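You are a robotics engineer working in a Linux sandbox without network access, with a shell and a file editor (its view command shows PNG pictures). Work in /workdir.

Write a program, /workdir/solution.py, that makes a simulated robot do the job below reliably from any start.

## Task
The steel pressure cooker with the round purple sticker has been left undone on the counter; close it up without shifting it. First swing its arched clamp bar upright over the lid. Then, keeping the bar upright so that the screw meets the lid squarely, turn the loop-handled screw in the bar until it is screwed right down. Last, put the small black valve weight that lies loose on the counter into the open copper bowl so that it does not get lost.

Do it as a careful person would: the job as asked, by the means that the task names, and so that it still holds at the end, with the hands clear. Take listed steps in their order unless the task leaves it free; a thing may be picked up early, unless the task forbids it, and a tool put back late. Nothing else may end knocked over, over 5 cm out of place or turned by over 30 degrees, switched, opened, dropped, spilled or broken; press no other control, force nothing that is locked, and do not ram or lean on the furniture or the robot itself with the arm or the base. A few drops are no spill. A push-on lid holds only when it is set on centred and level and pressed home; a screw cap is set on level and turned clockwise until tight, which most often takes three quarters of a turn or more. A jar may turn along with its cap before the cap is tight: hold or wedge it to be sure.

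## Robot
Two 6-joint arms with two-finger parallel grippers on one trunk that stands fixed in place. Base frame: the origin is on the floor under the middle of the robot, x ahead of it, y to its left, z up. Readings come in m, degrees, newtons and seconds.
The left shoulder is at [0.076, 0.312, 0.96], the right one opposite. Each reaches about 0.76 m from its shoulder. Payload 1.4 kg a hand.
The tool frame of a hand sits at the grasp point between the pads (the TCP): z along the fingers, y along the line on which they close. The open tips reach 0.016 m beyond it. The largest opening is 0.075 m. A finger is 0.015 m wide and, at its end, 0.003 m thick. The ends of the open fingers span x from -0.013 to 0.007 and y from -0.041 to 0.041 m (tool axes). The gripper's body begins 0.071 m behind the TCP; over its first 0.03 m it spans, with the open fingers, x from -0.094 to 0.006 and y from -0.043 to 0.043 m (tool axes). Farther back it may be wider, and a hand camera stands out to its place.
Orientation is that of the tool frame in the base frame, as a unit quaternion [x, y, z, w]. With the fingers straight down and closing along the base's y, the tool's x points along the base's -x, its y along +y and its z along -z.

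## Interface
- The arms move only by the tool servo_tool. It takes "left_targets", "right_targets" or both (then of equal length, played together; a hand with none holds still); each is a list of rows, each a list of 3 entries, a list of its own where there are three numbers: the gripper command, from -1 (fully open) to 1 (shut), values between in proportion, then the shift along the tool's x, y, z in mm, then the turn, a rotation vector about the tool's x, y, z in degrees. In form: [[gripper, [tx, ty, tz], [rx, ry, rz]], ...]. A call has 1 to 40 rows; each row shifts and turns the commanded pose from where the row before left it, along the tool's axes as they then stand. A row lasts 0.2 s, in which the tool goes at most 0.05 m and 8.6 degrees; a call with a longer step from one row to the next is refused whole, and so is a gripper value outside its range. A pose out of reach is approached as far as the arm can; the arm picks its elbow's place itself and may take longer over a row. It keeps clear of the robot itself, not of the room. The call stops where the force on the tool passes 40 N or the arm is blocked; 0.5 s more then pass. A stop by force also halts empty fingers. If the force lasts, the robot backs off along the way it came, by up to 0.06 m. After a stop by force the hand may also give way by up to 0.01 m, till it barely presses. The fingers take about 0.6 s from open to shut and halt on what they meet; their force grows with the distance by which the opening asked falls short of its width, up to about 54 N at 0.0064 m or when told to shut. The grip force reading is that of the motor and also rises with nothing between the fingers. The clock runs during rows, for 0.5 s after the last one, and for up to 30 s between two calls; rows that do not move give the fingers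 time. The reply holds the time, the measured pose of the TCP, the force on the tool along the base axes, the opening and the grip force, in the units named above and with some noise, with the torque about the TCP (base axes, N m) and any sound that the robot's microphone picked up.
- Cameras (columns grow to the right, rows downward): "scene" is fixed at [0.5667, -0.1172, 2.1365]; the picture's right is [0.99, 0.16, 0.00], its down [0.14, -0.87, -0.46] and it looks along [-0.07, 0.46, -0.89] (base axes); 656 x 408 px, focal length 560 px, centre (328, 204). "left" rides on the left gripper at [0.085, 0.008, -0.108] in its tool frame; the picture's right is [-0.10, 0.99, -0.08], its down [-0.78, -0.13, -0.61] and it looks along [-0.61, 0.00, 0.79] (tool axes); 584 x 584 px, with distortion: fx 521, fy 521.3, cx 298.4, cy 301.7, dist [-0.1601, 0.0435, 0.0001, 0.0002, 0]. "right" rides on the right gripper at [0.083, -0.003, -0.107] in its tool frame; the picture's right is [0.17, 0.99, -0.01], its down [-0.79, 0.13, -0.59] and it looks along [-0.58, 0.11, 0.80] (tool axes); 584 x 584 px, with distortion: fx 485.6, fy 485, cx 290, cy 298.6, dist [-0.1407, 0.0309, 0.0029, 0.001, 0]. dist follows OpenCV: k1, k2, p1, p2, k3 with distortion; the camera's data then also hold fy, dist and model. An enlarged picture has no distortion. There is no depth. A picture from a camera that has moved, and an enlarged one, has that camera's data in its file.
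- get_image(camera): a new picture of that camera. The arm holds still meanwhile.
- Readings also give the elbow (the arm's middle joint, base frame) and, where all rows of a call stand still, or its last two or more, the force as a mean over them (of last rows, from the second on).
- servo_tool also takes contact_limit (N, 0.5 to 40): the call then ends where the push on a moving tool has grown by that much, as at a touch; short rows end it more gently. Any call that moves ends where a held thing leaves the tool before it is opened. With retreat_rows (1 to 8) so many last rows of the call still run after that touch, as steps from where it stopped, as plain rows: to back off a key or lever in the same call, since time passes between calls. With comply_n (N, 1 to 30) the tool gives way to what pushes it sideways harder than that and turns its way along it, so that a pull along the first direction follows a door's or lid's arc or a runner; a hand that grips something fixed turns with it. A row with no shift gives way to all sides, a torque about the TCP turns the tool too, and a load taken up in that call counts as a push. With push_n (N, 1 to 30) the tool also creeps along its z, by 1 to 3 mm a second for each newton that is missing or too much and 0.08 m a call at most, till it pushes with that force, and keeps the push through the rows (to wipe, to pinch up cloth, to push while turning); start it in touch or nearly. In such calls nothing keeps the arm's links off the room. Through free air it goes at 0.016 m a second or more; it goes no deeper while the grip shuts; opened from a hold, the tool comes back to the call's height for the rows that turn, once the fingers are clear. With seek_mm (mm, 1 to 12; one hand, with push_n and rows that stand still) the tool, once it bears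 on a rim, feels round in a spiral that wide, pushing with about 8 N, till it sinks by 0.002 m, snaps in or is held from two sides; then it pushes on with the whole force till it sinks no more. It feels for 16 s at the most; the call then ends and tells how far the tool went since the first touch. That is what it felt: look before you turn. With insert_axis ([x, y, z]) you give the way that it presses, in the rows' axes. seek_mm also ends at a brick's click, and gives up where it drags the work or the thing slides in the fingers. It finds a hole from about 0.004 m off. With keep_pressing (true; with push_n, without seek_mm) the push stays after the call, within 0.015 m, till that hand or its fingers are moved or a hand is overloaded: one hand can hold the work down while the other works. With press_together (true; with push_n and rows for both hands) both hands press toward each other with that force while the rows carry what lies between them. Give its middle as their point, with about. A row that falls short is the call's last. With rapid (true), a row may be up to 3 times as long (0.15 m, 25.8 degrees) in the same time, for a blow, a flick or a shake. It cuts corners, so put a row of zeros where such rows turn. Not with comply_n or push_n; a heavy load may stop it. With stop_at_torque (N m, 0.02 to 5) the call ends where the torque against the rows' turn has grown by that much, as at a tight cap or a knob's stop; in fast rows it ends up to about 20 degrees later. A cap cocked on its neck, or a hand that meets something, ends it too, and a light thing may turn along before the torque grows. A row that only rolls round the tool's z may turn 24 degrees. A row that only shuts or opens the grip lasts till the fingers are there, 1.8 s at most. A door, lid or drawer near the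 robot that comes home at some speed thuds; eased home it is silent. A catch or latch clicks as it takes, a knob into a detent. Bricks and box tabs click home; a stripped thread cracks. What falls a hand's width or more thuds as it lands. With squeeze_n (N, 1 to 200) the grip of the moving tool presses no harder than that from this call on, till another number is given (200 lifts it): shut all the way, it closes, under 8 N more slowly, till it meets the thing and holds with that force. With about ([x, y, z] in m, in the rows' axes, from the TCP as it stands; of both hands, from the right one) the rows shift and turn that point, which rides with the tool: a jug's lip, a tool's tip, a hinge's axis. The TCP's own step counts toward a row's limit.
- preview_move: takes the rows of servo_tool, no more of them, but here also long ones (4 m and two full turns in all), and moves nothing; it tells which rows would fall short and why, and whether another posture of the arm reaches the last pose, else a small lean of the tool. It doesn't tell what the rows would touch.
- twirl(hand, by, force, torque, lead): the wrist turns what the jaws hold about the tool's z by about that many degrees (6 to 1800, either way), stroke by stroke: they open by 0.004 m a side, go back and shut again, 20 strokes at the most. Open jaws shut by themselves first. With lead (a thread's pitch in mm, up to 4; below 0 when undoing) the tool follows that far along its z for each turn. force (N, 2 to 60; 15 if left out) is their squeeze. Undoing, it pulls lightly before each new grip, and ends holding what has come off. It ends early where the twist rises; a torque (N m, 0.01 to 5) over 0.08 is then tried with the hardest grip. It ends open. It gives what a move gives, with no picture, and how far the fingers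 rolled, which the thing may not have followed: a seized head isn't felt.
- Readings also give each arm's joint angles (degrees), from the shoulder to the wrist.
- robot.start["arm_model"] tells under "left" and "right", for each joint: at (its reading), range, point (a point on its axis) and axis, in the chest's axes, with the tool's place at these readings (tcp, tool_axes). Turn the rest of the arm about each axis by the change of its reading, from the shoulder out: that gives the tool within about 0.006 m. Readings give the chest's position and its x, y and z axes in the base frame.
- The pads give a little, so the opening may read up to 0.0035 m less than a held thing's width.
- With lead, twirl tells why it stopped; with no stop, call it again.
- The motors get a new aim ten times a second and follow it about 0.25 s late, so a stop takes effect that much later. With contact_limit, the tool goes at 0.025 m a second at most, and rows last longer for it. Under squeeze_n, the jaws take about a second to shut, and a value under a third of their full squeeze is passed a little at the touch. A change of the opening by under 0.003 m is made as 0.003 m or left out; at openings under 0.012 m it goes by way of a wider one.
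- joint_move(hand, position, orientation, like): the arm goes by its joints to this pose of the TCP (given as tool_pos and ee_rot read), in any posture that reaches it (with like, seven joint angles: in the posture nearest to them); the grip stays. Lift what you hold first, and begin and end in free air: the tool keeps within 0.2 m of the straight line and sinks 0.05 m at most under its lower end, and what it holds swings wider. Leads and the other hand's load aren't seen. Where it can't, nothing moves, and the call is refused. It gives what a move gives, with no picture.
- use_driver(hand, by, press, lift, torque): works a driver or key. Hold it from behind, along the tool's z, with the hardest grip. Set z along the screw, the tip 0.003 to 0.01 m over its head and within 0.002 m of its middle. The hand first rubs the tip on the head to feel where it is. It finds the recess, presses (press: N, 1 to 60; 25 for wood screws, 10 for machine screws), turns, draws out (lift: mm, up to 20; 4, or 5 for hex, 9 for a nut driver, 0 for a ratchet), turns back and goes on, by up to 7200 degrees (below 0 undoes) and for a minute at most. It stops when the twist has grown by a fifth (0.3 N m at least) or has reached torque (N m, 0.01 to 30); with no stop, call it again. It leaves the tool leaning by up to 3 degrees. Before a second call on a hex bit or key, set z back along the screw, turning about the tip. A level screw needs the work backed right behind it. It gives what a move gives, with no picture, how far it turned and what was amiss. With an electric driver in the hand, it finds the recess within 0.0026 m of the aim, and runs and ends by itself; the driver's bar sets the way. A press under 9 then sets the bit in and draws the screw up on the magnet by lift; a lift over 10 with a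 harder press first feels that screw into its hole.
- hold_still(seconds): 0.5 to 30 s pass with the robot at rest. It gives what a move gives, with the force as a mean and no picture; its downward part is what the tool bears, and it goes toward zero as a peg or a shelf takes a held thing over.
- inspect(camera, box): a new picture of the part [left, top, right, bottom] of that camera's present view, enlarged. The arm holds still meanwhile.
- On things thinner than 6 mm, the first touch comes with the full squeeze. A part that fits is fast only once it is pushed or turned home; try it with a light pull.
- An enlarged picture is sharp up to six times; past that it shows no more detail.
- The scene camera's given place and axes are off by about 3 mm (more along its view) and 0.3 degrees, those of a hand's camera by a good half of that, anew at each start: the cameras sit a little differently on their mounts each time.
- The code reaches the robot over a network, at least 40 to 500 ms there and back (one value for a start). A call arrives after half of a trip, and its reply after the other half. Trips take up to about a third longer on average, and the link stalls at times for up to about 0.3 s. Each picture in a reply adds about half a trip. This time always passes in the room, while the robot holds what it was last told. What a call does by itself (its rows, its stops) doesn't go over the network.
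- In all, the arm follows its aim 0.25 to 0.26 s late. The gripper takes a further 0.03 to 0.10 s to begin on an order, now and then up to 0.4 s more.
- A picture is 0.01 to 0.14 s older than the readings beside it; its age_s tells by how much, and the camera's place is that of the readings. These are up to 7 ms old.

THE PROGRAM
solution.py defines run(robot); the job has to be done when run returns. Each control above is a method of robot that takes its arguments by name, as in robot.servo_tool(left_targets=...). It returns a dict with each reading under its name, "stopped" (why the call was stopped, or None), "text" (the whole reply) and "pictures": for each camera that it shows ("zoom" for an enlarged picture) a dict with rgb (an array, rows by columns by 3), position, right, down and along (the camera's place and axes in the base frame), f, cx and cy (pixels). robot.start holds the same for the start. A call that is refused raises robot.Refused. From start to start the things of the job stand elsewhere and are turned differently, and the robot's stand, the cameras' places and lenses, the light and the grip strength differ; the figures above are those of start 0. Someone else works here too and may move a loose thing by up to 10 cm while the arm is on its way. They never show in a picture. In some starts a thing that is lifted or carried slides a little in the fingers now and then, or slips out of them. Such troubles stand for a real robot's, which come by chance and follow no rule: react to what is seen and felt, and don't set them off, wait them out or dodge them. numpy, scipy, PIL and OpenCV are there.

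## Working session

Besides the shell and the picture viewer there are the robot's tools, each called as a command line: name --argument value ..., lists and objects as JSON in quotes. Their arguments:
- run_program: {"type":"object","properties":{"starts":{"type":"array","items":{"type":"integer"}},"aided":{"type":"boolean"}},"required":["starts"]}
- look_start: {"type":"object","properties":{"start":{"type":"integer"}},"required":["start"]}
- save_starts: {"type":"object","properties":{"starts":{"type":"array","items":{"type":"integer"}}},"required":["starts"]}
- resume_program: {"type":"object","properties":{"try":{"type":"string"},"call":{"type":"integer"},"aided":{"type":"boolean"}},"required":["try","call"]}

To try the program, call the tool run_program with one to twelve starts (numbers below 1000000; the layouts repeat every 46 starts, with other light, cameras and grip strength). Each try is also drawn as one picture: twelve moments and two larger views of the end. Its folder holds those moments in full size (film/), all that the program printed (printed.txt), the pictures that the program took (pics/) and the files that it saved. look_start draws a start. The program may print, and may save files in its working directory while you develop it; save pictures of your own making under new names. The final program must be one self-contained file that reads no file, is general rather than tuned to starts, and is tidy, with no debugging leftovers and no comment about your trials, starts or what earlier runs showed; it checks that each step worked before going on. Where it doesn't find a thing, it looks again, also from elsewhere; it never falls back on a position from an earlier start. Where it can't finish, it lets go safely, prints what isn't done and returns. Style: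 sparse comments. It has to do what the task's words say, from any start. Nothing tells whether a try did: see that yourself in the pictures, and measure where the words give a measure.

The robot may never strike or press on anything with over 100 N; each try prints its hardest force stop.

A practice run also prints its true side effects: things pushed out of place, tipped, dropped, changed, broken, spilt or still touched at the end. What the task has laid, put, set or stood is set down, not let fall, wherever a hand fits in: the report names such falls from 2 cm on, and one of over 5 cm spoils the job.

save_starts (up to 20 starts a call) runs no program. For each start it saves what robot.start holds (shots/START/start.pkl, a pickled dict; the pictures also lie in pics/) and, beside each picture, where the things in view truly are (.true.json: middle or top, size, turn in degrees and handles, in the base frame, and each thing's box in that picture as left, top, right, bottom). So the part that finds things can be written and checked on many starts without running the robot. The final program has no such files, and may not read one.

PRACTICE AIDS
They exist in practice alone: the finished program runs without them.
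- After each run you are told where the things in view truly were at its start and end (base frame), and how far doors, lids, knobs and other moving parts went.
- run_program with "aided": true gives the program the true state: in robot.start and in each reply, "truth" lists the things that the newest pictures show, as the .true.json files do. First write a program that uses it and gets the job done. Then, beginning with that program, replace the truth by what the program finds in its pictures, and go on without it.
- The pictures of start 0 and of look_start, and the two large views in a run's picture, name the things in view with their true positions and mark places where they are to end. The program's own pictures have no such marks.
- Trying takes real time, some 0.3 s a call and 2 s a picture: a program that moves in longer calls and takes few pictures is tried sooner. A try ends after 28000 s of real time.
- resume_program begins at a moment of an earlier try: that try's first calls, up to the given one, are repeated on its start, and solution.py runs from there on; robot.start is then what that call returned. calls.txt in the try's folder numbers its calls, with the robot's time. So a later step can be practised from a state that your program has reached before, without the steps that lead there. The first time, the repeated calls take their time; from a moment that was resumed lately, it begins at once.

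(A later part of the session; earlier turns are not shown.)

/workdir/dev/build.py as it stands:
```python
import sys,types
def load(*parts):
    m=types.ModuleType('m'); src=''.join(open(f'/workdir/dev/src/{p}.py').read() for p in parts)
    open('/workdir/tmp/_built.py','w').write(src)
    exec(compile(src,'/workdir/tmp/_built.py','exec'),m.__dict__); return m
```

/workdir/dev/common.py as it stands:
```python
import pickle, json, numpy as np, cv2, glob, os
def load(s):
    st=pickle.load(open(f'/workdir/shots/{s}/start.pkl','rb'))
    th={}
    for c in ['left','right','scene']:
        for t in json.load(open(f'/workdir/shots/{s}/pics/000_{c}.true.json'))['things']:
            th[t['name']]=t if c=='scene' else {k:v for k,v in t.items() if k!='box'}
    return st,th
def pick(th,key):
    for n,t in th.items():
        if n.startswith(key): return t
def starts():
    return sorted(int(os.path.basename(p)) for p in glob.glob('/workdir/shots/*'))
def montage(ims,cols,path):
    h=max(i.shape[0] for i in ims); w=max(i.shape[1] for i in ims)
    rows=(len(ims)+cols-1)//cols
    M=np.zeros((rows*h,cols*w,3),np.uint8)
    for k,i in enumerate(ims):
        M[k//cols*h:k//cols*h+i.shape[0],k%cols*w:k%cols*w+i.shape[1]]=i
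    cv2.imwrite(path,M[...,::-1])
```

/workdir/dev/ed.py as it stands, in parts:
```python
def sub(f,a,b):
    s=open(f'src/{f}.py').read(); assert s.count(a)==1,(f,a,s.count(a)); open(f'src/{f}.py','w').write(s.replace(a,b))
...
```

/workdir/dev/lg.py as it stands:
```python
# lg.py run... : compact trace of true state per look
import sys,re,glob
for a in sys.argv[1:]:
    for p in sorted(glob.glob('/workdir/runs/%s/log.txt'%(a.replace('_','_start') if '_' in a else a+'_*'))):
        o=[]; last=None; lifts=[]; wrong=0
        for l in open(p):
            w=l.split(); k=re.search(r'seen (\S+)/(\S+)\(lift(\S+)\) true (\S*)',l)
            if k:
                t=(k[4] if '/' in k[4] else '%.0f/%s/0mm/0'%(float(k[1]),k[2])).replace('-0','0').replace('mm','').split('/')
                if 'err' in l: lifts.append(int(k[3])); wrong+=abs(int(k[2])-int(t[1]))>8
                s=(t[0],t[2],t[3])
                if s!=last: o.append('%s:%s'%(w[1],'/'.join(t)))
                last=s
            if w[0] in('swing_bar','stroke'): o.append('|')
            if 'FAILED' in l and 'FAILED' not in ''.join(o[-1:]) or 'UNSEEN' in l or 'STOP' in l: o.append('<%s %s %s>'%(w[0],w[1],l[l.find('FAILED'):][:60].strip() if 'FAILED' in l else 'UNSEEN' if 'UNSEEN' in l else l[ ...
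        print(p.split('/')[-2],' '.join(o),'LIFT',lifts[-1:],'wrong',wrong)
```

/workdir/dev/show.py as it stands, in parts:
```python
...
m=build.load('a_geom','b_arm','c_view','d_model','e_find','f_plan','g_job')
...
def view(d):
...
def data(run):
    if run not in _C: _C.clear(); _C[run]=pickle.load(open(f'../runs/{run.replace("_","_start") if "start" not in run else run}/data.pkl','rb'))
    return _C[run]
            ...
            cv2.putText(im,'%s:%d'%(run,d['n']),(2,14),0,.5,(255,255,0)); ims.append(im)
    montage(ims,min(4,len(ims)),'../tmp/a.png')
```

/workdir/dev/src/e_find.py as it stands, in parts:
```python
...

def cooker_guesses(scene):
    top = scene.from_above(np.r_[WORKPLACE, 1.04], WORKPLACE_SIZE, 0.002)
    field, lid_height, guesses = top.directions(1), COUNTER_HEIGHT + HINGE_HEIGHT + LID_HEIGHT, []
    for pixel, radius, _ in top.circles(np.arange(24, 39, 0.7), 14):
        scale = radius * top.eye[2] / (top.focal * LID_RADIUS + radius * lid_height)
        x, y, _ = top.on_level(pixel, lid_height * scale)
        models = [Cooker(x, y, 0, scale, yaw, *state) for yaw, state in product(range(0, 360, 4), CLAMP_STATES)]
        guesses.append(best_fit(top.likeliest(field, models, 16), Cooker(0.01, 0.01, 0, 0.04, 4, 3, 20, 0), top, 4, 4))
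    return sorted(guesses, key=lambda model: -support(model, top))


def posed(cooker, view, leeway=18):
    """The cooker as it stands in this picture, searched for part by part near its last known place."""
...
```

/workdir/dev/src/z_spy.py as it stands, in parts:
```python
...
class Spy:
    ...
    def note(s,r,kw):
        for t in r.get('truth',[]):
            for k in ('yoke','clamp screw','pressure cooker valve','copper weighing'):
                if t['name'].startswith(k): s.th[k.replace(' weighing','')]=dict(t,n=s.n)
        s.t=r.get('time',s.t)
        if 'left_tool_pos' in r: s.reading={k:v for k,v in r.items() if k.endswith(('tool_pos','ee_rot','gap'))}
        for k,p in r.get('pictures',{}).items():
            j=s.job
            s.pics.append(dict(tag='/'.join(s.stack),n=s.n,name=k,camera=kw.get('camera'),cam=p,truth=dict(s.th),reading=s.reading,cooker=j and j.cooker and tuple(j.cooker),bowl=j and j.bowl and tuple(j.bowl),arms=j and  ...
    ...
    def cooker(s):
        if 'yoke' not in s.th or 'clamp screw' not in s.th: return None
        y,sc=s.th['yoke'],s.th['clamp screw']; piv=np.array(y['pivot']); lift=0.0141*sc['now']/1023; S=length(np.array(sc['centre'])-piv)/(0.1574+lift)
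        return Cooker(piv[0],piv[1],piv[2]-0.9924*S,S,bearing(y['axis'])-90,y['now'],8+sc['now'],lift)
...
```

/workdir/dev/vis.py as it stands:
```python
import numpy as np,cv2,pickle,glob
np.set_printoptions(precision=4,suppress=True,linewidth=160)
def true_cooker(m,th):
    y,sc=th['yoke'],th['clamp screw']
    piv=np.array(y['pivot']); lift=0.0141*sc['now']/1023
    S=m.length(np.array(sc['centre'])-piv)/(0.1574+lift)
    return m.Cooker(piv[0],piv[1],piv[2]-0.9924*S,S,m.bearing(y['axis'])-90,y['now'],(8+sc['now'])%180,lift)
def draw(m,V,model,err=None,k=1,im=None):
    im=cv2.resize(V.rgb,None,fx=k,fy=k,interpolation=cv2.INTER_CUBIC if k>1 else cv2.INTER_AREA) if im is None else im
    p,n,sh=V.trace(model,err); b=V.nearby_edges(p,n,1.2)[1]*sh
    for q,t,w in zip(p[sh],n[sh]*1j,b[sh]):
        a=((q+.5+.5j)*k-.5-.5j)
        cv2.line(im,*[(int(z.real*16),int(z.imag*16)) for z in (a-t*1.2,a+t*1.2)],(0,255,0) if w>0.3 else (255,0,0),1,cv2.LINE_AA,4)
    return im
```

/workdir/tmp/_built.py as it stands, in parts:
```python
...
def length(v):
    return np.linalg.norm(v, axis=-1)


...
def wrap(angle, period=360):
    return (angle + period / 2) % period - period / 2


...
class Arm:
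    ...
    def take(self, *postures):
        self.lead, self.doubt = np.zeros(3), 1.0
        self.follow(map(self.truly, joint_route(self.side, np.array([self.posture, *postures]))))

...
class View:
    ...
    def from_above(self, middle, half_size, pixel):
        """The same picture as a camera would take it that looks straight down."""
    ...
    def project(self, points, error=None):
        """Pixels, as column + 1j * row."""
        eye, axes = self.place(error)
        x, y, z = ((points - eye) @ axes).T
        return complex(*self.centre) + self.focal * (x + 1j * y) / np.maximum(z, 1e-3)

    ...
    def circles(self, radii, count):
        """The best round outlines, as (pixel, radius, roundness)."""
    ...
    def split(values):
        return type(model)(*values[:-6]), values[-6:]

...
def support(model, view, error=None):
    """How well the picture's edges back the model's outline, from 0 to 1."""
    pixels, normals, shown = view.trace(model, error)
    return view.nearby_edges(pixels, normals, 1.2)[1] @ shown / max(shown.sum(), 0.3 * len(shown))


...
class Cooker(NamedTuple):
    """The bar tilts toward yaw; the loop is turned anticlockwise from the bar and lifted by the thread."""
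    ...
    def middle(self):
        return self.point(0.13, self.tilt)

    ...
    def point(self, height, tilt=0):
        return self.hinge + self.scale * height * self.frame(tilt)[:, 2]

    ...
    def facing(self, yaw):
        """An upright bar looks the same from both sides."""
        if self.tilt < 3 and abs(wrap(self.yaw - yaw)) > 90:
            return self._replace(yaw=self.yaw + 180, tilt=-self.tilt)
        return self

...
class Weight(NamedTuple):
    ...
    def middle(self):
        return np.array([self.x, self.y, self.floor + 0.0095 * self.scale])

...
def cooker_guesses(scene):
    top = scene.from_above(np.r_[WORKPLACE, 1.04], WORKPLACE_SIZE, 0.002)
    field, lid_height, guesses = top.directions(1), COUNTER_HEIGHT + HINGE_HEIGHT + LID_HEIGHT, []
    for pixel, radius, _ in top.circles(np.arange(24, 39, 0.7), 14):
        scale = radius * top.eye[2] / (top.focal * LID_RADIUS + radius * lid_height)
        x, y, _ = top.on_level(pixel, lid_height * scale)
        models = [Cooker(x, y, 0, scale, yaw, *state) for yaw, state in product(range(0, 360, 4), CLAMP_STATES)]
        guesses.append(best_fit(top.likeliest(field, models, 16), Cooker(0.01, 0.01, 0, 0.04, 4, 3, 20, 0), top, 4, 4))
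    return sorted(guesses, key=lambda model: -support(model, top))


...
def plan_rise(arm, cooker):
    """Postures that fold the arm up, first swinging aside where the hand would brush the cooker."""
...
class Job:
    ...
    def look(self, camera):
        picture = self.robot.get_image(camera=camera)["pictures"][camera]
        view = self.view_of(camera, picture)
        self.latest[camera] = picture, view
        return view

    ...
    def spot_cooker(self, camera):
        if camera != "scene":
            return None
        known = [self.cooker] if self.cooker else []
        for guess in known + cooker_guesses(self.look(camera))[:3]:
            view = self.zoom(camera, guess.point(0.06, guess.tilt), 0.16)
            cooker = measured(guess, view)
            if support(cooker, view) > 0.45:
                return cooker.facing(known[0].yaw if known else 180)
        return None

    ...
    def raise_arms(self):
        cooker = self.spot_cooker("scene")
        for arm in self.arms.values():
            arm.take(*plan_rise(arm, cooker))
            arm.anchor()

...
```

```bash
cd /workdir/dev; export OMP_NUM_THREADS=1 OPENBLAS_NUM_THREADS=1; cat show.py | head -30; cat > t66.py <<'E'
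from show import *
from multiprocessing import Pool
def rank(V,tc):
    top=V.from_above(np.r_[m.WORKPLACE,1.04],m.WORKPLACE_SIZE,.002)
    c=top.project(tc.point(m.LID_HEIGHT)); r=abs(top.project(tc.point(m.LID_HEIGHT)+m.X*m.LID_RADIUS*tc.scale)-c)
    R=np.arange(24,39,.7); out=[]
    for nb in (1,3,5):
        C=sorted((x for b in np.array_split(R,nb) for x in top.circles(b,40)),key=lambda x:-x[2])
        k=[i for i,(p,q,s) in enumerate(C) if abs(p-c)<3 and abs(q-r)<1.6]
        out.append(k[0] if k else 99)
    return out+[round(r,1)]
def work(run):
    D=data(run); L=[x for x in D if x['name']=='scene' and x['tag'].endswith(('spot_cooker','stow_weight/spot_bowl'))]
    L=L[:3]+L[3:][-1:]
    return run,[rank(view(d),true_cooker(m,d['truth'])) for d in L]
if __name__=='__main__':
    runs=[p.split('/')[2] for p in sorted(glob.glob('../runs/02[1256]*/data.pkl'))]
    A=[]
    for run,R in Pool(2).map(work,runs,1):
        A+=R
        if max(max(r[:3]) for r in R)>9: print(run,R)
    A=np.array(A); print(len(A),np.percentile(A,[0,50,90,100],axis=0))
E
time python3 t66.py
```

```text
# show.py run:call[:x] ... draws the saved pictures with the model held at that time
import build,sys
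from vis import *
from common import montage
m=build.load('a_geom','b_arm','c_view','d_model','e_find','f_plan','g_job')
def reading(d,k): return np.array(d['reading'][k+'_tool_pos']),m.Rotation.from_quat(d['reading'][k+'_ee_rot']).as_matrix()
def view(d):
    k=d.get('camera') or d['name']; hand=k in m.SIDES
    V=m.View.of(d['cam'])
    if hand:
        V.ride_on(reading(d,k)[0],d['arms'][k][0] if d['arms'] else m.NO_ERROR)
        for part in m.hand_parts((lambda p,R,e:(p+e[:3],m.turn(e[3:],1)@R))(*reading(d,k),d['arms'][k][0]),d['reading'][k+'_finger_gap'])[:3]: V.hide(part)
    else:
        for k,(e,_,g) in (d['arms'] or {}).items():
            p,R=reading(d,k)
            for part in m.hand_parts((p+e[:3],m.turn(e[3:],1)@R),0)[2:]: V.hide(part)
    return V
_C={}
def data(run):
    if run not in _C: _C.clear(); _C[run]=pickle.load(open(f'../runs/{run.replace("_","_start") if "start" not in run else run}/data.pkl','rb'))
    return _C[run]
if __name__=='__main__':
    ims=[]
    for a in sys.argv[1:]:
        run,ns=a.split(':'); D=data(run)
        for n in map(int,ns.split(',')):
            i=[k for k,d in enumerate(D) if d['n']<=n][-1]; d=D[i]; V=view(d); k=400/V.rgb.shape[0]
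            if 'model' in d: im=draw(m,V,getattr(m,d['model'][0])(*d['model'][1]),d['result'],k)
            elif 'after' in d: im=draw(m,V,m.Cooker(*d['after']),None,k)
            elif d['name']=='zoom' and ('watch' in d['tag'] or 'find_cooker' in d['tag']) and D[min(i+1,len(D)-1)]['cooker']: im=draw(m,V,m.Cooker(*D[min(i+1,len(D)-1)]['cooker']),None,k)
021_start29 [[99, 99, 99, np.float64(29.5)], [99, 99, 99, np.float64(29.4)], [99, 99, 99, np.float64(29.4)], [99, 99, 99, np.float64(29.4)]]
021_start30 [[99, 99, 99, np.float64(34.7)], [99, 99, 99, np.float64(34.7)], [99, 99, 99, np.float64(34.7)]]
021_start31 [[99, 99, 2, np.float64(27.5)], [99, 99, 6, np.float64(27.5)], [99, 99, 6, np.float64(27.5)]]
021_start33 [[99, 99, 99, np.float64(28.7)], [99, 3, 99, np.float64(28.5)], [99, 3, 99, np.float64(28.5)]]
021_start38 [[1, 1, 2, np.float64(35.7)], [99, 99, 3, np.float64(35.7)], [99, 99, 3, np.float64(35.7)]]
021_start40 [[99, 99, 99, np.float64(28.1)], [99, 99, 99, np.float64(28.2)], [99, 99, 99, np.float64(28.2)]]
021_start41 [[99, 3, 5, np.float64(34.1)], [99, 4, 8, np.float64(34.0)], [99, 4, 9, np.float64(34.0)]]
021_start51 [[0, 0, 0, np.float64(25.7)], [99, 6, 9, np.float64(25.6)], [4, 5, 9, np.float64(25.6)], [3, 4, 8, np.float64(25.6)]]
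021_start80 [[3, 3, 4, np.float64(27.8)], [6, 8, 11, np.float64(27.6)], [5, 6, 8, np.float64(27.6)]]
021_start83 [[1, 2, 1, np.float64(34.4)], [1, 2, 1, np.float64(34.5)], [8, 14, 19, np.float64(34.4)], [8, 15, 19, np.float64(34.4)]]
021_start97 [[99, 99, 99, np.float64(25.8)], [99, 99, 99, np.float64(25.7)], [99, 99, 99, np.float64(25.7)], [99, 99, 99, np.float64(25.7)]]
022_start29 [[99, 99, 99, np.float64(29.5)], [99, 99, 99, np.float64(29.5)], [99, 99, 99, np.float64(29.4)], [99, 99, 99, np.float64(29.4)]]
022_start30 [[99, 99, 99, np.float64(34.7)], [99, 99, 99, np.float64(34.7)], [99, 99, 99, np.float64(34.7)], [99, 99, 99, np.float64(34.7)]]
022_start31 [[0, 0, 0, np.float64(27.5)], [0, 0, 0, np.float64(27.5)], [99, 99, 6, np.float64(27.5)], [99, 99, 6, np.float64(27.5)]]
022_start48 [[2, 2, 3, np.float64(28.6)], [2, 2, 3, np.float64(28.6)], [99, 3, 3, np.float64(28.6)], [99, 3, 3, np.float64(28.6)]]
022_start65 [[99, 99, 99, np.float64(33.1)], [99, 99, 99, np.float64(33.1)], [99, 99, 99, np.float64(33.1)], [99, 99, 99, np.float64(33.1)]]
022_start66 [[1, 1, 2, np.float64(35.6)], [1, 1, 2, np.float64(35.6)], [99, 99, 7, np.float64(35.6)], [99, 99, 6, np.float64(35.6)]]
022_start68 [[99, 99, 99, np.float64(36.3)], [99, 99, 99, np.float64(36.3)], [99, 99, 99, np.float64(36.2)], [99, 99, 99, np.float64(36.2)]]
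022_start77 [[99, 99, 99, np.float64(27.5)], [99, 99, 99, np.float64(27.5)], [99, 99, 99, np.float64(27.5)], [99, 99, 99, np.float64(27.5)]]
022_start83 [[1, 2, 1, np.float64(34.4)], [1, 2, 1, np.float64(34.4)], [10, 15, 23, np.float64(34.4)], [7, 11, 18, np.float64(34.4)]]
022_start97 [[99, 99, 99, np.float64(25.8)], [99, 99, 99, np.float64(25.8)], [99, 99, 99, np.float64(25.7)], [99, 99, 99, np.float64(25.7)]]
025_start49 [[99, 99, 4, np.float64(26.3)], [99, 99, 4, np.float64(26.3)], [99, 99, 13, np.float64(26.3)], [99, 99, 12, np.float64(26.3)]]
025_start52 [[1, 1, 1, np.float64(28.4)], [1, 1, 1, np.float64(28.4)], [10, 14, 18, np.float64(28.3)], [9, 12, 19, np.float64(28.3)]]
025_start54 [[1, 1, 2, np.float64(26.2)], [1, 2, 2, np.float64(26.2)], [99, 14, 19, np.float64(26.2)], [99, 15, 23, np.float64(26.2)]]
025_start56 [[99, 4, 6, np.float64(33.4)], [99, 4, 6, np.float64(33.4)], [99, 8, 13, np.float64(33.4)], [99, 8, 14, np.float64(33.4)]]
025_start57 [[1, 2, 2, np.float64(34.6)], [1, 2, 2, np.float64(34.6)], [5, 8, 12, np.float64(34.7)], [4, 7, 9, np.float64(34.7)]]
025_start62 [[99, 99, 99, np.float64(35.9)], [99, 99, 99, np.float64(35.9)], [99, 99, 99, np.float64(36.2)], [99, 99, 99, np.float64(36.2)]]
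025_start63 [[99, 99, 99, np.float64(26.7)], [99, 99, 99, np.float64(26.7)], [2, 2, 5, np.float64(26.8)], [99, 99, 5, np.float64(26.8)]]
025_start64 [[99, 99, 2, np.float64(27.2)], [99, 99, 2, np.float64(27.2)], [99, 99, 99, np.float64(27.3)], [99, 99, 5, np.float64(27.1)]]
025_start69 [[1, 2, 1, np.float64(33.2)], [1, 2, 2, np.float64(33.2)], [99, 5, 7, np.float64(33.2)], [99, 4, 7, np.float64(33.2)]]
026_start62 [[99, 99, 99, np.float64(35.9)], [99, 99, 99, np.float64(35.9)], [99, 99, 99, np.float64(36.2)], [99, 99, 99, np.float64(36.2)]]
026_start67 [[1, 1, 1, np.float64(28.5)], [1, 1, 1, np.float64(28.5)], [99, 4, 6, np.float64(28.6)], [99, 4, 5, np.float64(28.6)]]
026_start71 [[0, 0, 0, np.float64(26.4)], [99, 99, 2, np.float64(26.4)], [99, 99, 2, np.float64(26.4)], [99, 99, 7, np.float64(26.2)]]
026_start73 [[1, 2, 1, np.float64(34.3)], [1, 2, 1, np.float64(34.3)], [11, 17, 24, np.float64(34.3)], [9, 16, 24, np.float64(34.3)]]
026_start75 [[0, 0, 0, np.float64(29.5)], [0, 0, 0, np.float64(29.5)], [10, 13, 14, np.float64(29.4)], [9, 12, 13, np.float64(29.4)]]
026_start76 [[99, 3, 99, np.float64(34.8)], [99, 3, 99, np.float64(34.8)], [99, 5, 99, np.float64(34.7)], [99, 6, 99, np.float64(34.7)]]
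026_start78 [[1, 1, 1, np.float64(27.0)], [1, 1, 1, np.float64(27.0)], [99, 99, 4, np.float64(27.1)], [99, 99, 4, np.float64(27.1)]]
026_start91 [[1, 1, 2, np.float64(32.8)], [99, 2, 3, np.float64(32.8)], [99, 3, 4, np.float64(32.9)], [99, 3, 4, np.float64(32.9)]]
168 [[ 0.   0.   0.  25.6]
 [99.   9.5  7.  29.4]
 [99.  99.  99.  35.7]
 [99.  99.  99.  36.3]]
real	5m35.281s
user	10m33.350s
sys	0m19.389s
```

```bash
cd /workdir/dev; sed -n 1,125p src/d_model.py
```

```text
# ---------------------------------------------------------------- the cooker's shape
# Lengths are in m at scale 1, from the middle of the hinge, with the screw right down.

BAR = [(0, 0.1136, 0.012, 0.0106), (0.02, 0.1091, 0.0111, 0.0096), (0.04, 0.1002, 0.0093, 0.0084),
       (0.06, 0.0888, 0.0075, 0.0065), (0.082, 0.0728, 0.0061, 0.0052)]
STRAP = [(0.0862, -0.012, 0.0017, 0.0078), (0.0867, 0.081, 0.0017, 0.0078)]
LOOP = [(0.009, 0.1436), (0.0184, 0.1435), (0.032, 0.146), (0.0406, 0.1531), (0.0406, 0.161), (0.0356, 0.1689),
        (0.0248, 0.173), (0.012, 0.1721), (0, 0.1717)]
ROD_RADIUS, LID_RADIUS, LID_HEIGHT, CUP_RADIUS, CUP_HEIGHT = 0.0045, 0.0619, 0.0521, 0.0109, 0.0713
LOOP_HEIGHT, BOSS_HEIGHT, HINGE_HEIGHT, COUNTER_HEIGHT = 0.158, 0.144, 0.0924, 0.9
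BOWL_WALL = resample([(-0.048, 0.043), (-0.034, 0.0515), (-0.018, 0.0545), (-0.004, 0.056)], 0.002)
CROWN_HEIGHT, BARE_SPINDLE, THREAD_PITCH, SHUT_ANGLE = 0.124, 0.0156, 0.00496, 8


def mirrored(rods):
    return np.r_[rods, rods * [1, -1, 1, 1, 1, 1, -1, 1]]


YOKE_RODS = mirrored(np.r_[rod(BAR)[1:], rod(STRAP, 0.006)])
SCREW_RODS = mirrored(rod([(y, z, ROD_RADIUS, ROD_RADIUS) for y, z in LOOP], 0.0028))


class Cooker(NamedTuple):
    """The bar tilts toward yaw; the loop is turned anticlockwise from the bar and lifted by the thread."""
    x: float
    y: float
    rise: float
    scale: float
    yaw: float
    tilt: float
    loop: float
    lift: float

    @property
    def hinge(self):
        return np.array([self.x, self.y, self.counter + HINGE_HEIGHT * self.scale])

    @property
    def counter(self):
        return COUNTER_HEIGHT * self.scale + self.rise

    @property
    def middle(self):
        return self.point(0.13, self.tilt)

    def frame(self, tilt):
        return turn(UP, self.yaw) @ turn(Y, tilt)

    def point(self, height, tilt=0):
        return self.hinge + self.scale * height * self.frame(tilt)[:, 2]

    @property
    def unscrewed(self):
        return 360 * self.lift / THREAD_PITCH

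    @property
    def seat(self):
        """The loop's angle once the screw is down."""
        return self.loop - self.unscrewed

    @property
    def seats(self):
        """The seats that go with the loop's angle, half a turn apart, the nearest first."""
        return [SHUT_ANGLE + 180 * (int((self.loop + 22 - SHUT_ANGLE) // 180) - more) for more in range(9)]

    def seated_at(self, seat):
        return self._replace(lift=(self.loop - seat) * THREAD_PITCH / 360)

    def facing(self, yaw):
        """An upright bar looks the same from both sides."""
        if self.tilt < 3 and abs(wrap(self.yaw - yaw)) > 90:
            return self._replace(yaw=self.yaw + 180, tilt=-self.tilt)
        return self

    def pot_clearance(self, points):
        local = (points - self.hinge) / self.scale
        radius, height = length(local[:, :2]), local[:, 2]
        return self.scale * np.maximum(radius - np.interp(height, [0, 0.04], [0.08, 0.064]),
                                       height - np.interp(radius, [0.04, 0.064], [0.085, 0.055])).min()

    def clearance(self, points):
        local = (points - self.hinge) @ self.frame(self.tilt) / self.scale
        loop = (SCREW_RODS[::3, :3] + self.lift * UP) @ turn(UP, -self.loop)
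        return min(self.pot_clearance(points), cdist(local, np.r_[YOKE_RODS[::2, :3], loop]).min() - 0.01)

    def lid_outline(self, eye):
        rim, tangents, _ = ring(self.point(LID_HEIGHT), LID_RADIUS * self.scale, 70)
        facing = np.sum(unit(eye - rim) * (UP + 0.5 * np.cross(tangents, UP)), axis=1) > 0
        return joined((rim, tangents, facing), ring(self.point(CUP_HEIGHT), CUP_RADIUS * self.scale, 14))

    def yoke_outline(self, eye):
        heights = np.r_[np.linspace(0.127, 0.136 + self.lift, 9), np.linspace(0.083, 0.097, 5)]
        spindle = np.array([(0, 0, z, ROD_RADIUS, ROD_RADIUS, 0, 0, 1) for z in heights])
        return rod_outline(np.r_[spindle, YOKE_RODS], self.hinge, self.frame(self.tilt), self.scale, eye)

    def outline(self, eye):
        frame = self.frame(self.tilt) @ turn(UP, self.loop)
        return joined(rod_outline(SCREW_RODS, self.point(self.lift, self.tilt), frame, self.scale, eye),
                      self.yoke_outline(eye), self.lid_outline(eye))


class Lid(Cooker):
    outline = Cooker.lid_outline


class Yoke(Cooker):
    outline = Cooker.yoke_outline


class Fingertips(NamedTuple):
    pose: tuple
    gap: float

    def outline(self, eye):
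        local = np.array([point for point in finger_points(self.gap) if point[2] > -0.022])
        points = self.pose[0] + local @ self.pose[1].T
        hull = ConvexHull((points - eye)[:, :2] / (points - eye)[:, 2:]).vertices
        rows = resample(np.c_[points, local[:, 2]][np.r_[hull, hull[0]]], 0.001)
        return rows[:, :3], unit(np.gradient(rows[:, :3], axis=0)), rows[:, 3] > -0.015


def through_disc(points, eye, middle, radius):
    crossing = points + (eye - points) * ((middle[2] - points[:, 2]) / (eye[2] - points[:, 2]))[:, None]
    return length(crossing - middle) < radius
```

```bash
cd /workdir/dev; export OMP_NUM_THREADS=1 OPENBLAS_NUM_THREADS=1; cat > t67.py <<'E'
# cache of scene pictures with the true cooker
from show import *
from common import *
out=[]
for s in starts():
    st,th=load(s); T={k:pick(th,k) for k in ('yoke','clamp screw','pressure cooker valve','copper')}
    out.append((f'shot{s}',dict(cam=st['pictures']['scene'],name='scene',arms=None),tuple(true_cooker(m,T))))
for run in [p.split('/')[2] for p in sorted(glob.glob('../runs/02[01256]*/data.pkl'))]:
    D=data(run); A=[x for x in D if x['name']=='scene' and x['tag']=='close_cooker/spot_cooker'][:1]; B=[x for x in D if x['name']=='scene' and x['tag']=='stow_weight/spot_bowl'][:1]
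    for k,d in zip('ab',A+B):
        if 'yoke' in d['truth']: out.append((run.replace('start','')+k,d,tuple(true_cooker(m,d['truth']))))
pickle.dump(out,open('../tmp/scenes.pkl','wb')); print(len(out))
ims=[]
for name,d,tc in out:
    if name in('021_29a','021_30a','021_97a','022_65a','026_71a','022_68a','026_73b','022_77a'):
        tc=m.Cooker(*tc); V=view(d); top=V.from_above(np.r_[tc.middle[:2]+(tc.middle[:2]-V.eye[:2])*((1.04-V.eye[2])/(tc.middle[2]-V.eye[2])-1),1.04],(.16,.16),.002)
        im=draw(m,top,tc,None,2.5); 
        for p,r,q in top.circles(np.arange(24,39,.7),3): cv2.circle(im,(int(p.real*2.5+1),int(p.imag*2.5+1)),int(r*2.5),(255,0,0),1)
        ims.append(im)
from PIL import Image
Image.fromarray(np.vstack([np.hstack(ims[:4]),np.hstack(ims[4:8])])).save('../tmp/a.png')
E
time python3 t67.py
```

```text
172
real	0m5.672s
user	0m2.137s
sys	0m2.606s
```

View /workdir/tmp/a.png

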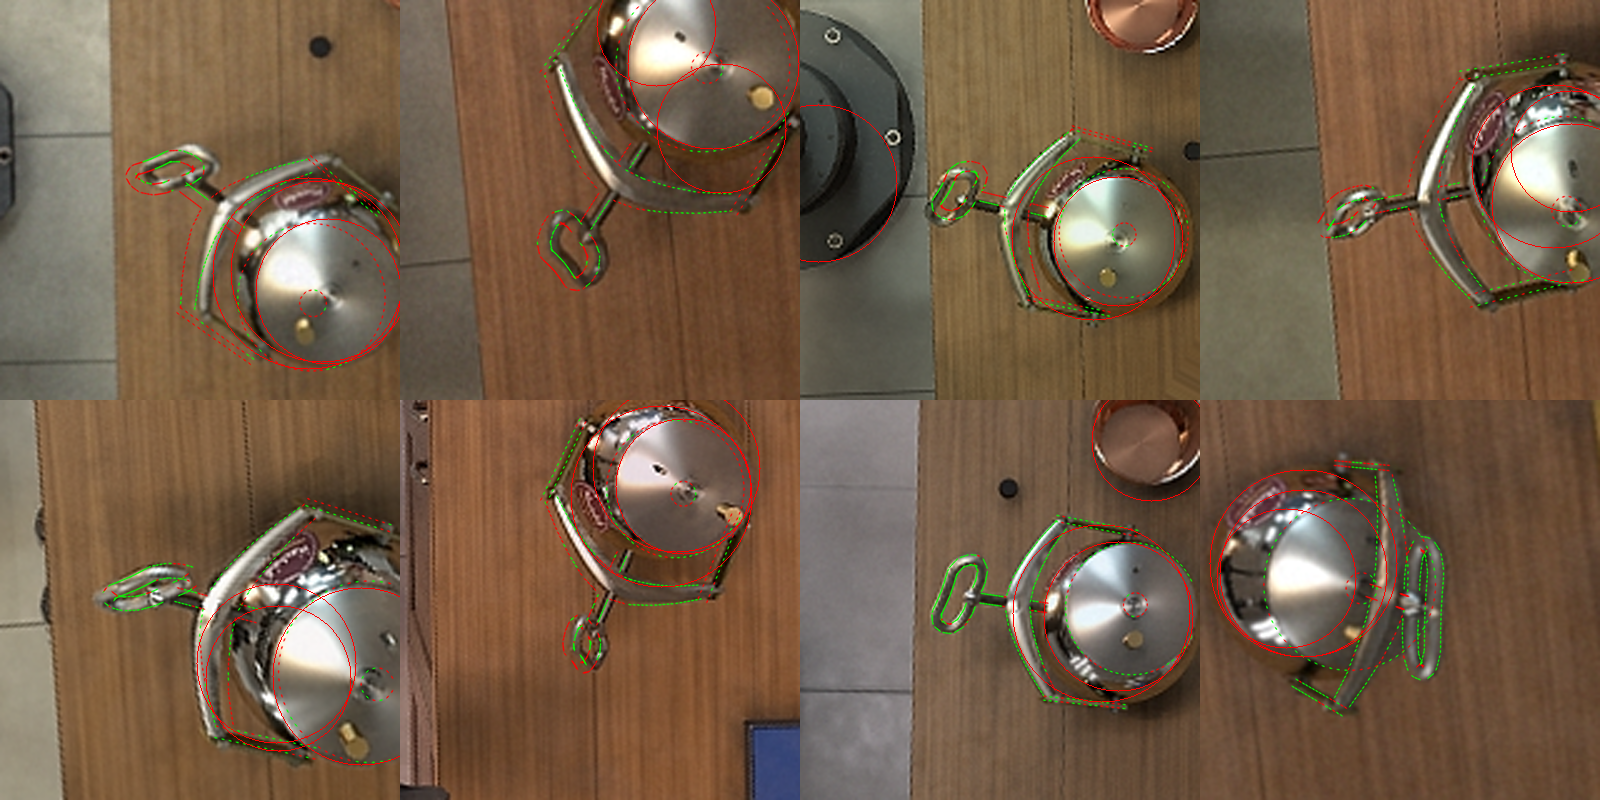

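```bash
cd /workdir/dev; export OMP_NUM_THREADS=1 OPENBLAS_NUM_THREADS=1; python3 - <<'E'
from ed import *
sub('e_find','''    for pixel, radius, _ in top.circles(np.arange(24, 39, 0.7), 14):
''','''    circles = [circle for radii in np.arange(24, 38, 0.7).reshape(5, 4) for circle in top.circles(radii, 6)]
    for pixel, radius, _ in circles:
''')
E
cat ed.py; cat > t68.py <<'E'
from show import *
import time
from multiprocessing import Pool
S=pickle.load(open('../tmp/scenes.pkl','rb'))
def work(i):
    name,d,tc=S[i]; tc=m.Cooker(*tc); V=view(d); t=time.time(); G=m.cooker_guesses(V)
    ok=[k for k,g in enumerate(G) if m.length(g.middle-tc.middle)<0.035 and abs(m.wrap(g.yaw-tc.yaw,180))<10]
    g=G[ok[0]] if ok else tc
    return name,(ok+[99])[0],len(ok),round(g.scale-tc.scale,3),round(m.support(g,V),2),round(time.time()-t,1)
if __name__=='__main__':
    R=Pool(2).map(work,range(len(S)),1)
    for r in R:
        if r[1] or r[2]<2 or abs(r[3])>.02: print(*r)
    print(np.percentile(np.array([r[1:] for r in R]),[0,10,50,90,100],axis=0))
E
time python3 t68.py
```

```text
def sub(f,a,b):
    s=open(f'src/{f}.py').read(); assert s.count(a)==1,(f,a,s.count(a)); open(f'src/{f}.py','w').write(s.replace(a,b))
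def cut(f,a,b,new):
    s=open(f'src/{f}.py').read(); i=s.index(a); j=s.index(b,i) if b else len(s); open(f'src/{f}.py','w').write(s[:i]+new+s[j:])
Still running in the background as job /tmp/bash_jobs.1000/71272a3a01f8 (pid 9992).
```

```bash
cat /tmp/bash_jobs.1000/71272a3a01f8/std* | tail -n +5
```

```text
def sub(f,a,b):
    s=open(f'src/{f}.py').read(); assert s.count(a)==1,(f,a,s.count(a)); open(f'src/{f}.py','w').write(s.replace(a,b))
def cut(f,a,b,new):
    s=open(f'src/{f}.py').read(); i=s.index(a); j=s.index(b,i) if b else len(s); open(f'src/{f}.py','w').write(s[:i]+new+s[j:])
021_40b 0 1 0.003 0.55 14.4
021_80b 0 1 0.003 0.57 13.5
022_48b 0 1 -0.008 0.59 12.8
022_68b 0 1 -0.007 0.63 13.3
022_83b 0 1 -0.005 0.56 13.2
025_52b 99 0 0.0 0.48 13.4
025_62b 0 1 -0.009 0.56 13.9
025_67b 0 1 -0.005 0.57 12.6
026_62b 0 1 -0.008 0.58 13.1
026_71b 0 1 -0.007 0.57 13.0
[[ 0.     0.    -0.015  0.46  11.5  ]
 [ 0.     2.    -0.007  0.57  11.9  ]
 [ 0.     3.     0.     0.64  13.   ]
 [ 0.     5.     0.009  0.7   14.2  ]
 [99.     7.     0.016  0.75  15.5  ]]
```

```bash
cd /workdir/dev; export OMP_NUM_THREADS=1 OPENBLAS_NUM_THREADS=1; python3 - <<'E'
from ed import *
sub('e_find','''def cooker_guesses(scene):
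''','''def cooker_guesses(scene, known):
    if known:
        yield known
''')
sub('e_find','''    return sorted(guesses, key=lambda model: -support(model, top))


def posed''','''    yield from sorted(guesses, key=lambda model: -support(model, top))[:3]


def posed''')
sub('g_job','''        known = [self.cooker] if self.cooker else []
        for guess in known + cooker_guesses(self.look(camera))[:3]:
''','''        for guess in cooker_guesses(self.look(camera), self.cooker):
''')
sub('g_job','cooker.facing(known[0].yaw if known else 180)','cooker.facing(self.cooker.yaw if self.cooker else 180)')
sub('g_job','''        cooker = self.spot_cooker("scene")
        for arm in self.arms.values():
            arm.take(*plan_rise(arm, cooker))''','''        self.cooker = self.spot_cooker("scene")
        for arm in self.arms.values():
            arm.take(*plan_rise(arm, self.cooker))''')
E
sed -n 8,26p src/e_find.py; ./mk.sh "attempts=5,closed=1"; python3 lg.py 025 2>/dev/null | grep -A14 -i "start67" | cut -c1-260 | head -40; sed -n 215,240p ../runs/025_start67/calls.txt | cut -c1-120
```

```text
CLAMP_STATES = (70, 45, 0.013), (70, 135, 0.013), (0, SHUT_ANGLE, 0), (0, 70, 0.007), (0, 130, 0.013)


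def cooker_guesses(scene, known):
    if known:
        yield known
    top = scene.from_above(np.r_[WORKPLACE, 1.04], WORKPLACE_SIZE, 0.002)
    field, lid_height, guesses = top.directions(1), COUNTER_HEIGHT + HINGE_HEIGHT + LID_HEIGHT, []
    circles = [circle for radii in np.arange(24, 38, 0.7).reshape(5, 4) for circle in top.circles(radii, 6)]
    for pixel, radius, _ in circles:
        scale = radius * top.eye[2] / (top.focal * LID_RADIUS + radius * lid_height)
        x, y, _ = top.on_level(pixel, lid_height * scale)
        models = [Cooker(x, y, 0, scale, yaw, *state) for yaw, state in product(range(0, 360, 4), CLAMP_STATES)]
        guesses.append(best_fit(top.likeliest(field, models, 16), Cooker(0.01, 0.01, 0, 0.04, 4, 3, 20, 0), top, 4, 4))
    yield from sorted(guesses, key=lambda model: -support(model, top))[:3]


def posed(cooker, view, leeway=18):
    """The cooker as it stands in this picture, searched for part by part near its last known place."""
1584 ../solution.py
025_start67 15:70/1023/0/0 26:70/1023/1/0 28:66/1024/4/-3 30:40/1023/5/-1 32:23/1023/5/-1 34:11/1022/5/-1 36:4/1022/5/-1 38:2/1022/5/-1 40:1/1022/5/-1 | | 68:0/974/5/-1 | | 123:0/548/6/-1 | | | 192:0/0/6/-2 195:0/0/7/-4 198:0/0/9/-7 | <STOP 224 stopped in row 
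025_start69 14:70/1023/0/0 27:70/1023/1/0 29:64/1023/3/-2 31:39/1019/3/-1 33:22/1018/3/-1 35:10/1018/3/-1 37:2/1018/3/-1 39:0/1018/3/-1 | | | | | | | LIFT [97] wrong 0
215 360.6 s servo_tool
216 361.5 s servo_tool
217 361.7 s get_image
218 364.2 s servo_tool
219 365.1 s servo_tool
220 365.3 s get_image
221 367.5 s servo_tool
222 370.0 s servo_tool
223 371.7 s servo_tool
224 375.7 s servo_tool
225 381.4 s servo_tool
226 382.3 s joint_move
227 382.5 s get_image
228 383.8 s inspect
229 384.1 s inspect
230 384.4 s inspect
```

```bash
cd /workdir/dev; cat src/b_arm.py; tail -32 ../runs/025_start67/log.txt
```

```text
# ---------------------------------------------------------------- arms

JOINT_LOW = np.array([-148, -88, 2, -88, 2, -118])
JOINT_HIGH = np.array([173, 118, 175, 88, 178, 118])
UPPER_ARM, FOREARM, WRIST_LINK, ELBOW_CRANK = 0.264, 0.2522, 0.074, 13.76
WRIST_TO_TCP = np.array([0.044, 0, 0.1663])
TIP = np.array([0.001, 0, 0.016])
MAX_GAP = 0.075
FOLDED = [-45, 110, 50, 90, 0]
NO_ERROR = np.zeros(6)
ERROR_SPREAD = np.array([0.009, 0.009, 0.009, 2.2, 2.2, 2.2])


def arm_root(side):
    return np.array([0.06, 0.3 * SIDES[side], 0.96])


def solve_arm(side, pos, axes):
    """Joint angles for a tool pose, and the reach that is left over."""
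    sign = SIDES[side]
    wrist = pos - axes @ WRIST_TO_TCP - arm_root(side)
    swing = bearing(wrist)
    ahead, across, fingers = heading(swing), heading(swing + 90), axes[:, 2]
    dip = np.arctan2(fingers @ ahead, fingers[2]) % (2 * np.pi)
    yaw = np.degrees(np.arcsin(np.clip(fingers @ across, -1, 1)))
    unrolled = ahead * np.cos(dip) - UP * np.sin(dip)
    roll = np.degrees(np.arctan2(-unrolled @ axes[:, 1], unrolled @ axes[:, 0]))
    out = wrist @ ahead - 0.02 - WRIST_LINK * np.sin(dip)
    high = wrist[2] - WRIST_LINK * np.cos(dip)
    span = np.hypot(out, high)
    bend = np.arccos(np.clip((span**2 - UPPER_ARM**2 - FOREARM**2) / (2 * UPPER_ARM * FOREARM), -1, 0.99))
    shoulder = np.degrees(np.arctan2(out, high)
                          - np.arctan2(FOREARM * np.sin(bend), UPPER_ARM + FOREARM * np.cos(bend)))
    elbow = np.degrees(bend) + ELBOW_CRANK
    joints = [-sign * swing, shoulder, elbow, np.degrees(dip) - shoulder - elbow, 90 + sign * yaw, -sign * roll]
    return np.array(joints), UPPER_ARM + FOREARM - span


def place_arm(side, joints):
    """The tool pose at these joint angles, and the arm's corners from the shoulder to the wrist."""
    sign = SIDES[side]
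    plane, dip = turn(UP, -sign * joints[0]), sum(joints[1:4])
    links = (UPPER_ARM, joints[1]), (FOREARM, joints[1] + joints[2] - ELBOW_CRANK), (WRIST_LINK, dip)
    corners = arm_root(side) + np.cumsum([0.02 * X] + [size * turn(Y, a)[:, 2] for size, a in links], 0) @ plane.T
    axes = plane @ turn(Y, dip) @ turn(X, sign * (90 - joints[4])) @ turn(UP, -sign * joints[5])
    return (corners[-1] + axes @ WRIST_TO_TCP, axes), corners


def nearest_pose(side, pos, axes):
    for _ in range(4):
        (reached, axes), _ = place_arm(side, np.clip(solve_arm(side, pos, axes)[0], JOINT_LOW, JOINT_HIGH))
    return reached, axes


def joint_route(side, postures):
    return [place_arm(side, joints)[0] for start, end in zip(postures, postures[1:])
            for joints in np.linspace(start, end, int(np.abs(end - start).max() / 4) + 2)[1:]]


def arm_points(side, pose):
    return resample(place_arm(side, solve_arm(side, *pose)[0])[1], 0.03)


FINGER = np.vstack([resample(edge, 0.005) for edge in (
    [(0.006, 0, 0.016), (0.007, 0, -0.07)],
    [(0.006, 0.003, 0.016), (0.007, 0.008, 0), (0.007, 0.017, -0.03), (0.007, 0.036, -0.066)],
    [(-0.004, 0, 0.016), (-0.04, 0, -0.04), (-0.09, 0, -0.064)],
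    [(-0.004, 0.003, 0.016), (-0.04, 0.015, -0.04), (-0.09, 0.015, -0.064)])])
PALM = np.array(list(product(np.linspace(-0.094, 0.006, 6), np.linspace(-0.045, 0.045, 6), (-0.071, -0.1))))
BARREL = np.array([(-0.044, 0, z) + 0.032 * heading(a) for a in range(0, 360, 45) for z in (-0.13, -0.165, -0.2)])
CUBE = np.array(list(product((-1, 0, 1), repeat=3)))
CAMERA = np.r_[0.012 * CUBE @ turn(Y, 38) + (0.093, 0, -0.118), resample([(0, 0, -0.12), (0.08, 0, -0.12)], 0.015)]
BODY, BALL = np.vstack([PALM, BARREL, CAMERA]), unit(CUBE)


def finger_points(gap):
    finger = FINGER + Y * gap / 2
    return np.r_[finger, finger * (1, -1, 1)]


def hand_points(gap):
    return np.r_[finger_points(gap), BODY]


def hand_parts(pose, gap):
    """The fingers and the hand's body, each as a convex cloud of points."""
    return [pose[0] + part @ pose[1].T for part in (*np.split(finger_points(gap), 2), PALM, BARREL)]


class Arm:
    """One arm. Its readings are off by error (a shift and a turn), and its soft joints trail their aim by lead."""

    def __init__(self, robot, side):
        self.robot, self.side = robot, side
        self.read(robot.start)
        self.aim, self.grip = self.reading, -1.0
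        self.error, self.doubt, self.lead = NO_ERROR, 1.0, np.zeros(3)

    def read(self, reply):
        self.reading = (np.array(reply[f"{self.side}_tool_pos"]),
                        Rotation.from_quat(reply[f"{self.side}_ee_rot"]).as_matrix())
        self.gap, self.joints = reply[f"{self.side}_finger_gap"], list(reply[f"{self.side}_joint angles"])

    def truly(self, pose):
        return pose[0] + self.error[:3], turn(self.error[3:], 1) @ pose[1]

    def as_read(self, pose):
        return pose[0] - self.error[:3], turn(self.error[3:], -1) @ pose[1]

    @property
    def pose(self):
        return self.truly(self.reading)

    @property
    def posture(self):
        return solve_arm(self.side, *self.aim)[0]

    @property
    def holding(self):
        return self.grip == 1 and self.gap > 0.003

    def slack(self, pose):
        """The reach that is left over in this pose, and the least angle that a joint has to the end of its range."""
        joints, left_over = solve_arm(self.side, *self.as_read(pose))
        return left_over, np.minimum(joints - JOINT_LOW, JOINT_HIGH - joints).min()

    def reaches(self, poses, spare, margin):
        return all(left_over >= spare and angle >= margin for left_over, angle in map(self.slack, poses))

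    def strain(self, pose):
        left_over, angle = self.slack(pose)
        return shortfall(left_over, 0.025, 0.012) + shortfall(left_over, 0.005, 0.002) + shortfall(angle, 10, 2)

    def anchor(self):
        """Rows are steps from an aim that the robot doesn't tell; a move by the joints sets that aim."""
        pos, axes = self.aim
        with suppress(self.robot.Refused):
            self.read(self.robot.joint_move(hand=self.side, position=pos.tolist(), like=self.joints,
                                            orientation=Rotation.from_matrix(axes).as_quat().tolist()))

    def send(self, rows, **options):
        """Tells whether the rows were run to their end."""
        reply = self.robot.servo_tool(**{f"{self.side}_targets": rows}, **options)
        self.read(reply)
        if not reply["stopped"] and "out of reach" not in reply["text"]:
            return True
        self.aim = self.reading
        if reply["stopped"]:
            self.lead = np.zeros(3)
            raise Failed(reply["stopped"])
        return False

    def follow(self, poses, step=0.035):
        goals = [(pos + self.lead, axes) for pos, axes in map(self.as_read, poses)]
        while goals:
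            aims = [self.aim]
            for goal in goals:
                for pose in between(aims[-1], goal, step, 7):
                    aims += between(aims[-1], nearest_pose(self.side, *pose), 0.045, 8)
            rows = [[self.grip, ((end[0] - start[0]) @ start[1] * 1000).tolist(),
                     Rotation.from_matrix(start[1].T @ end[1]).as_rotvec(degrees=True).tolist()]
                    for start, end in zip(aims, aims[1:])]
            self.aim = aims[-1]
            if all(self.send(rows[first:first + 40]) for first in range(0, len(rows), 40)):
                return
            del goals[:1 + np.argmin([length(pos - self.reading[0]) for pos, _ in goals])]

    def take(self, *postures):
        self.lead, self.doubt = np.zeros(3), 1.0
        self.follow(map(self.truly, joint_route(self.side, np.array([self.posture, *postures]))))

    def track(self, poses, step=0.006):
        for pose in poses:
            self.follow([pose], step)
            self.lead = np.clip(0.2 * self.lead + 0.8 * (self.aim[0] - self.reading[0]), -0.014, 0.014)

    def settle(self, pose, step=0.008):
        for _ in range(4):
            self.track([pose], step)
            if length(self.pose[0] - pose[0]) < 0.0025:
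                break

    def jaws(self, gap, squeeze=200):
        self.grip = float(1 - 2 * gap / MAX_GAP)
        for _ in range(3):
            with suppress(Failed):
                self.send([[self.grip, [0, 0, 0], [0, 0, 0]]] * 2, squeeze_n=squeeze)
                return


   likely_seats 189  
   watch 192 seen -0.1/-0(lift+68) true -0/0/6mm/-2 err [-18, -1, 12] [-9, -27, 18] sup 0.46 
   likely_seats 192  
   watch 195 seen -0.1/-0(lift+72) true -0/0/7mm/-4 err [-18, -1, 13] [-9, -25, 21] sup 0.47 
   likely_seats 195  
   watch 198 seen -0.1/1(lift+74) true -0/0/9mm/-7 err [-18, 0, 13] [-9, -26, 22] sup 0.48 
   likely_seats 198  
  stroke 200  skew 24 True
  watch 204 seen -0.1/1(lift+98) true 0/0/9mm/-7 err [-18, 2, 13] [-8, -27, 20] sup 0.58 
 turn_screw 204  
close_cooker 204  
 travel 205  left [25, -45, 110, 49, 90, 0] gap 6.2 
 spot_bowl 208  sup 0.67 [0.79, 0.221, 0.865, 0.962, 0.0, -0.013] 
 spot_weight 210  sup 0.84 [0.596, 0.139, 0.865, 0.962, -0.026, 0.0] true [0.598, 0.139, 0.872] 0 
 plan_fetch 210  left 44 
 plan_fetch 210  right 1025 
   travel 212  left [16, 24, 99, 10, 88, -2] gap 44.2 
   align 213  err [-6, -4, 13] [-4, -23, 19] sup 0.79 Weight 
   align 217  err [-7, -4, 14] [-4, -23, 19] sup 0.79 Weight 
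   align 220  err [-7, -3, 14] [-3, -23, 19] sup 0.69 Weight 
  pick 223  left [16, 33, 92, 7, 88, -2] gap 18.2 
STOP 224 stopped in row 7 (left hand): the held thing left the tool; the commanded pose is now the measured o
   travel 224  left [10, 44, 67, 10, 93, -1] gap 0.0 FAILED stopped in row 7 (left hand): the held thing left the tool; the commanded pose is now the measured one
  place 224  left [10, 44, 67, 10, 93, -1] gap 0.0 FAILED stopped in row 7 (left hand): the held thing left the tool; the commanded pose is now the measured one
 carry 224  FAILED stopped in row 7 (left hand): the held thing left the tool; the commanded pose is now the measured one
stow_weight 224  FAILED stopped in row 7 (left hand): the held thing left the tool; the commanded pose is now the measured one
 travel 225  left [9, -45, 109, 50, 90, 0] gap 0.0 
 spot_bowl 228  sup 0.68 [0.79, 0.221, 0.865, 0.962, 0.0, -0.013] 
 weight_in_bowl 229  True
stow_weight 229  
 watch 230 seen -0.1/0(lift+98) true 0/0/9mm/-7 sup 0.62 
recheck_cooker 230  
```

resume_program --try "025_start67" --call 226 --aided true

```text
start 67: the program ran to its end; ended at 489 s after 61 calls; force stops 0; side effects: pressure cooker valve weight was let fall 3 cm into its place; picture: runs/027_start67/film.png
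truly, at the start (base frame, m): yoke of the sixth steel pressure cooker from the l middle [0.609, -0.028, 0.981], turned to 70.0 degrees (shut 0.0, open 70.0); clamp screw of the sixth steel pressure cooker fro middle [0.536, -0.025, 1.008], turned to 1023.1 degrees (shut 0.0, open 1080.0); pressure cooker valve weight middle [0.598, 0.139, 0.872], turned -141.0 degrees; copper weighing bowl middle [0.792, 0.221, 0.887], turned 17.0 degrees; clamp spindle of the sixth steel pressure cooker f middle [0.583, -0.027, 0.991], slid to 0.0137 (shut 0.0, open 0.016); steel pressure cooker middle [0.691, -0.032, 0.93], turned -93.0 degrees; pressure cooker lid middle [0.691, -0.032, 1.016], turned -93.0 degrees; right stock cupboard door middle [0.543, -0.266, 0.488], turned to 0.0 degrees (shut 0.0, open 108.0); gift card middle [0.634, 0.658, 0.863], turned -13.0 degrees
truly, at the end (base frame, m): yoke of the sixth steel pressure cooker from the l middle [0.7, -0.029, 1.038], turned to 0.0 degrees (shut 0.0, open 70.0); clamp screw of the sixth steel pressure cooker fro middle [0.7, -0.028, 1.103], turned to -0.0 degrees (shut 0.0, open 1080.0); pressure cooker valve weight middle [0.792, 0.236, 0.873], turned 43.0 degrees; copper weighing bowl middle [0.788, 0.221, 0.887], turned 14.0 degrees
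truly, parts that move: yoke of the sixth steel pressure cooker from the l turns from 0 (shut) to 70 (open) degrees: 70 at the start, -0 to 70 on the way, 0 at the end; clamp screw of the sixth steel pressure cooker fro turns from 0 (shut) to 1080 (open) degrees: 1023.1 at the start, -0 to 1024.3 on the way, -0 at the end; clamp spindle of the sixth steel pressure cooker f slides from 0 (shut) to 16 (open) mm: 13.7 at the start, 0 to 13.7 on the way, -0 at the end; right stock cupboard door turns from 0 (shut) to 108 (open) degrees: 0 at the start, 0 to 0 on the way, 0 at the end; shop scale tare button slides from 0 (shut) to 2 (open) mm: -0 at the start, -0 to -0 on the way, -0 at the end; left stock cupboard door turns from 0 (shut) to 108 (open) degrees: 0 at the start, 0 to 0 on the way, 0 at the end; card reader enter key slides from 0 (shut) to 2 (open) mm: -0 at the start, -0 to -0 on the way, -0 at the end; card reader five key slides from 0 (shut) to 2 (open) mm: -0 at the start, -0 to -0 on the way, -0 at the end
Done: the cooker is closed and the valve weight is in the bowl.
END 0/0/0mm/0 cpu 32
```

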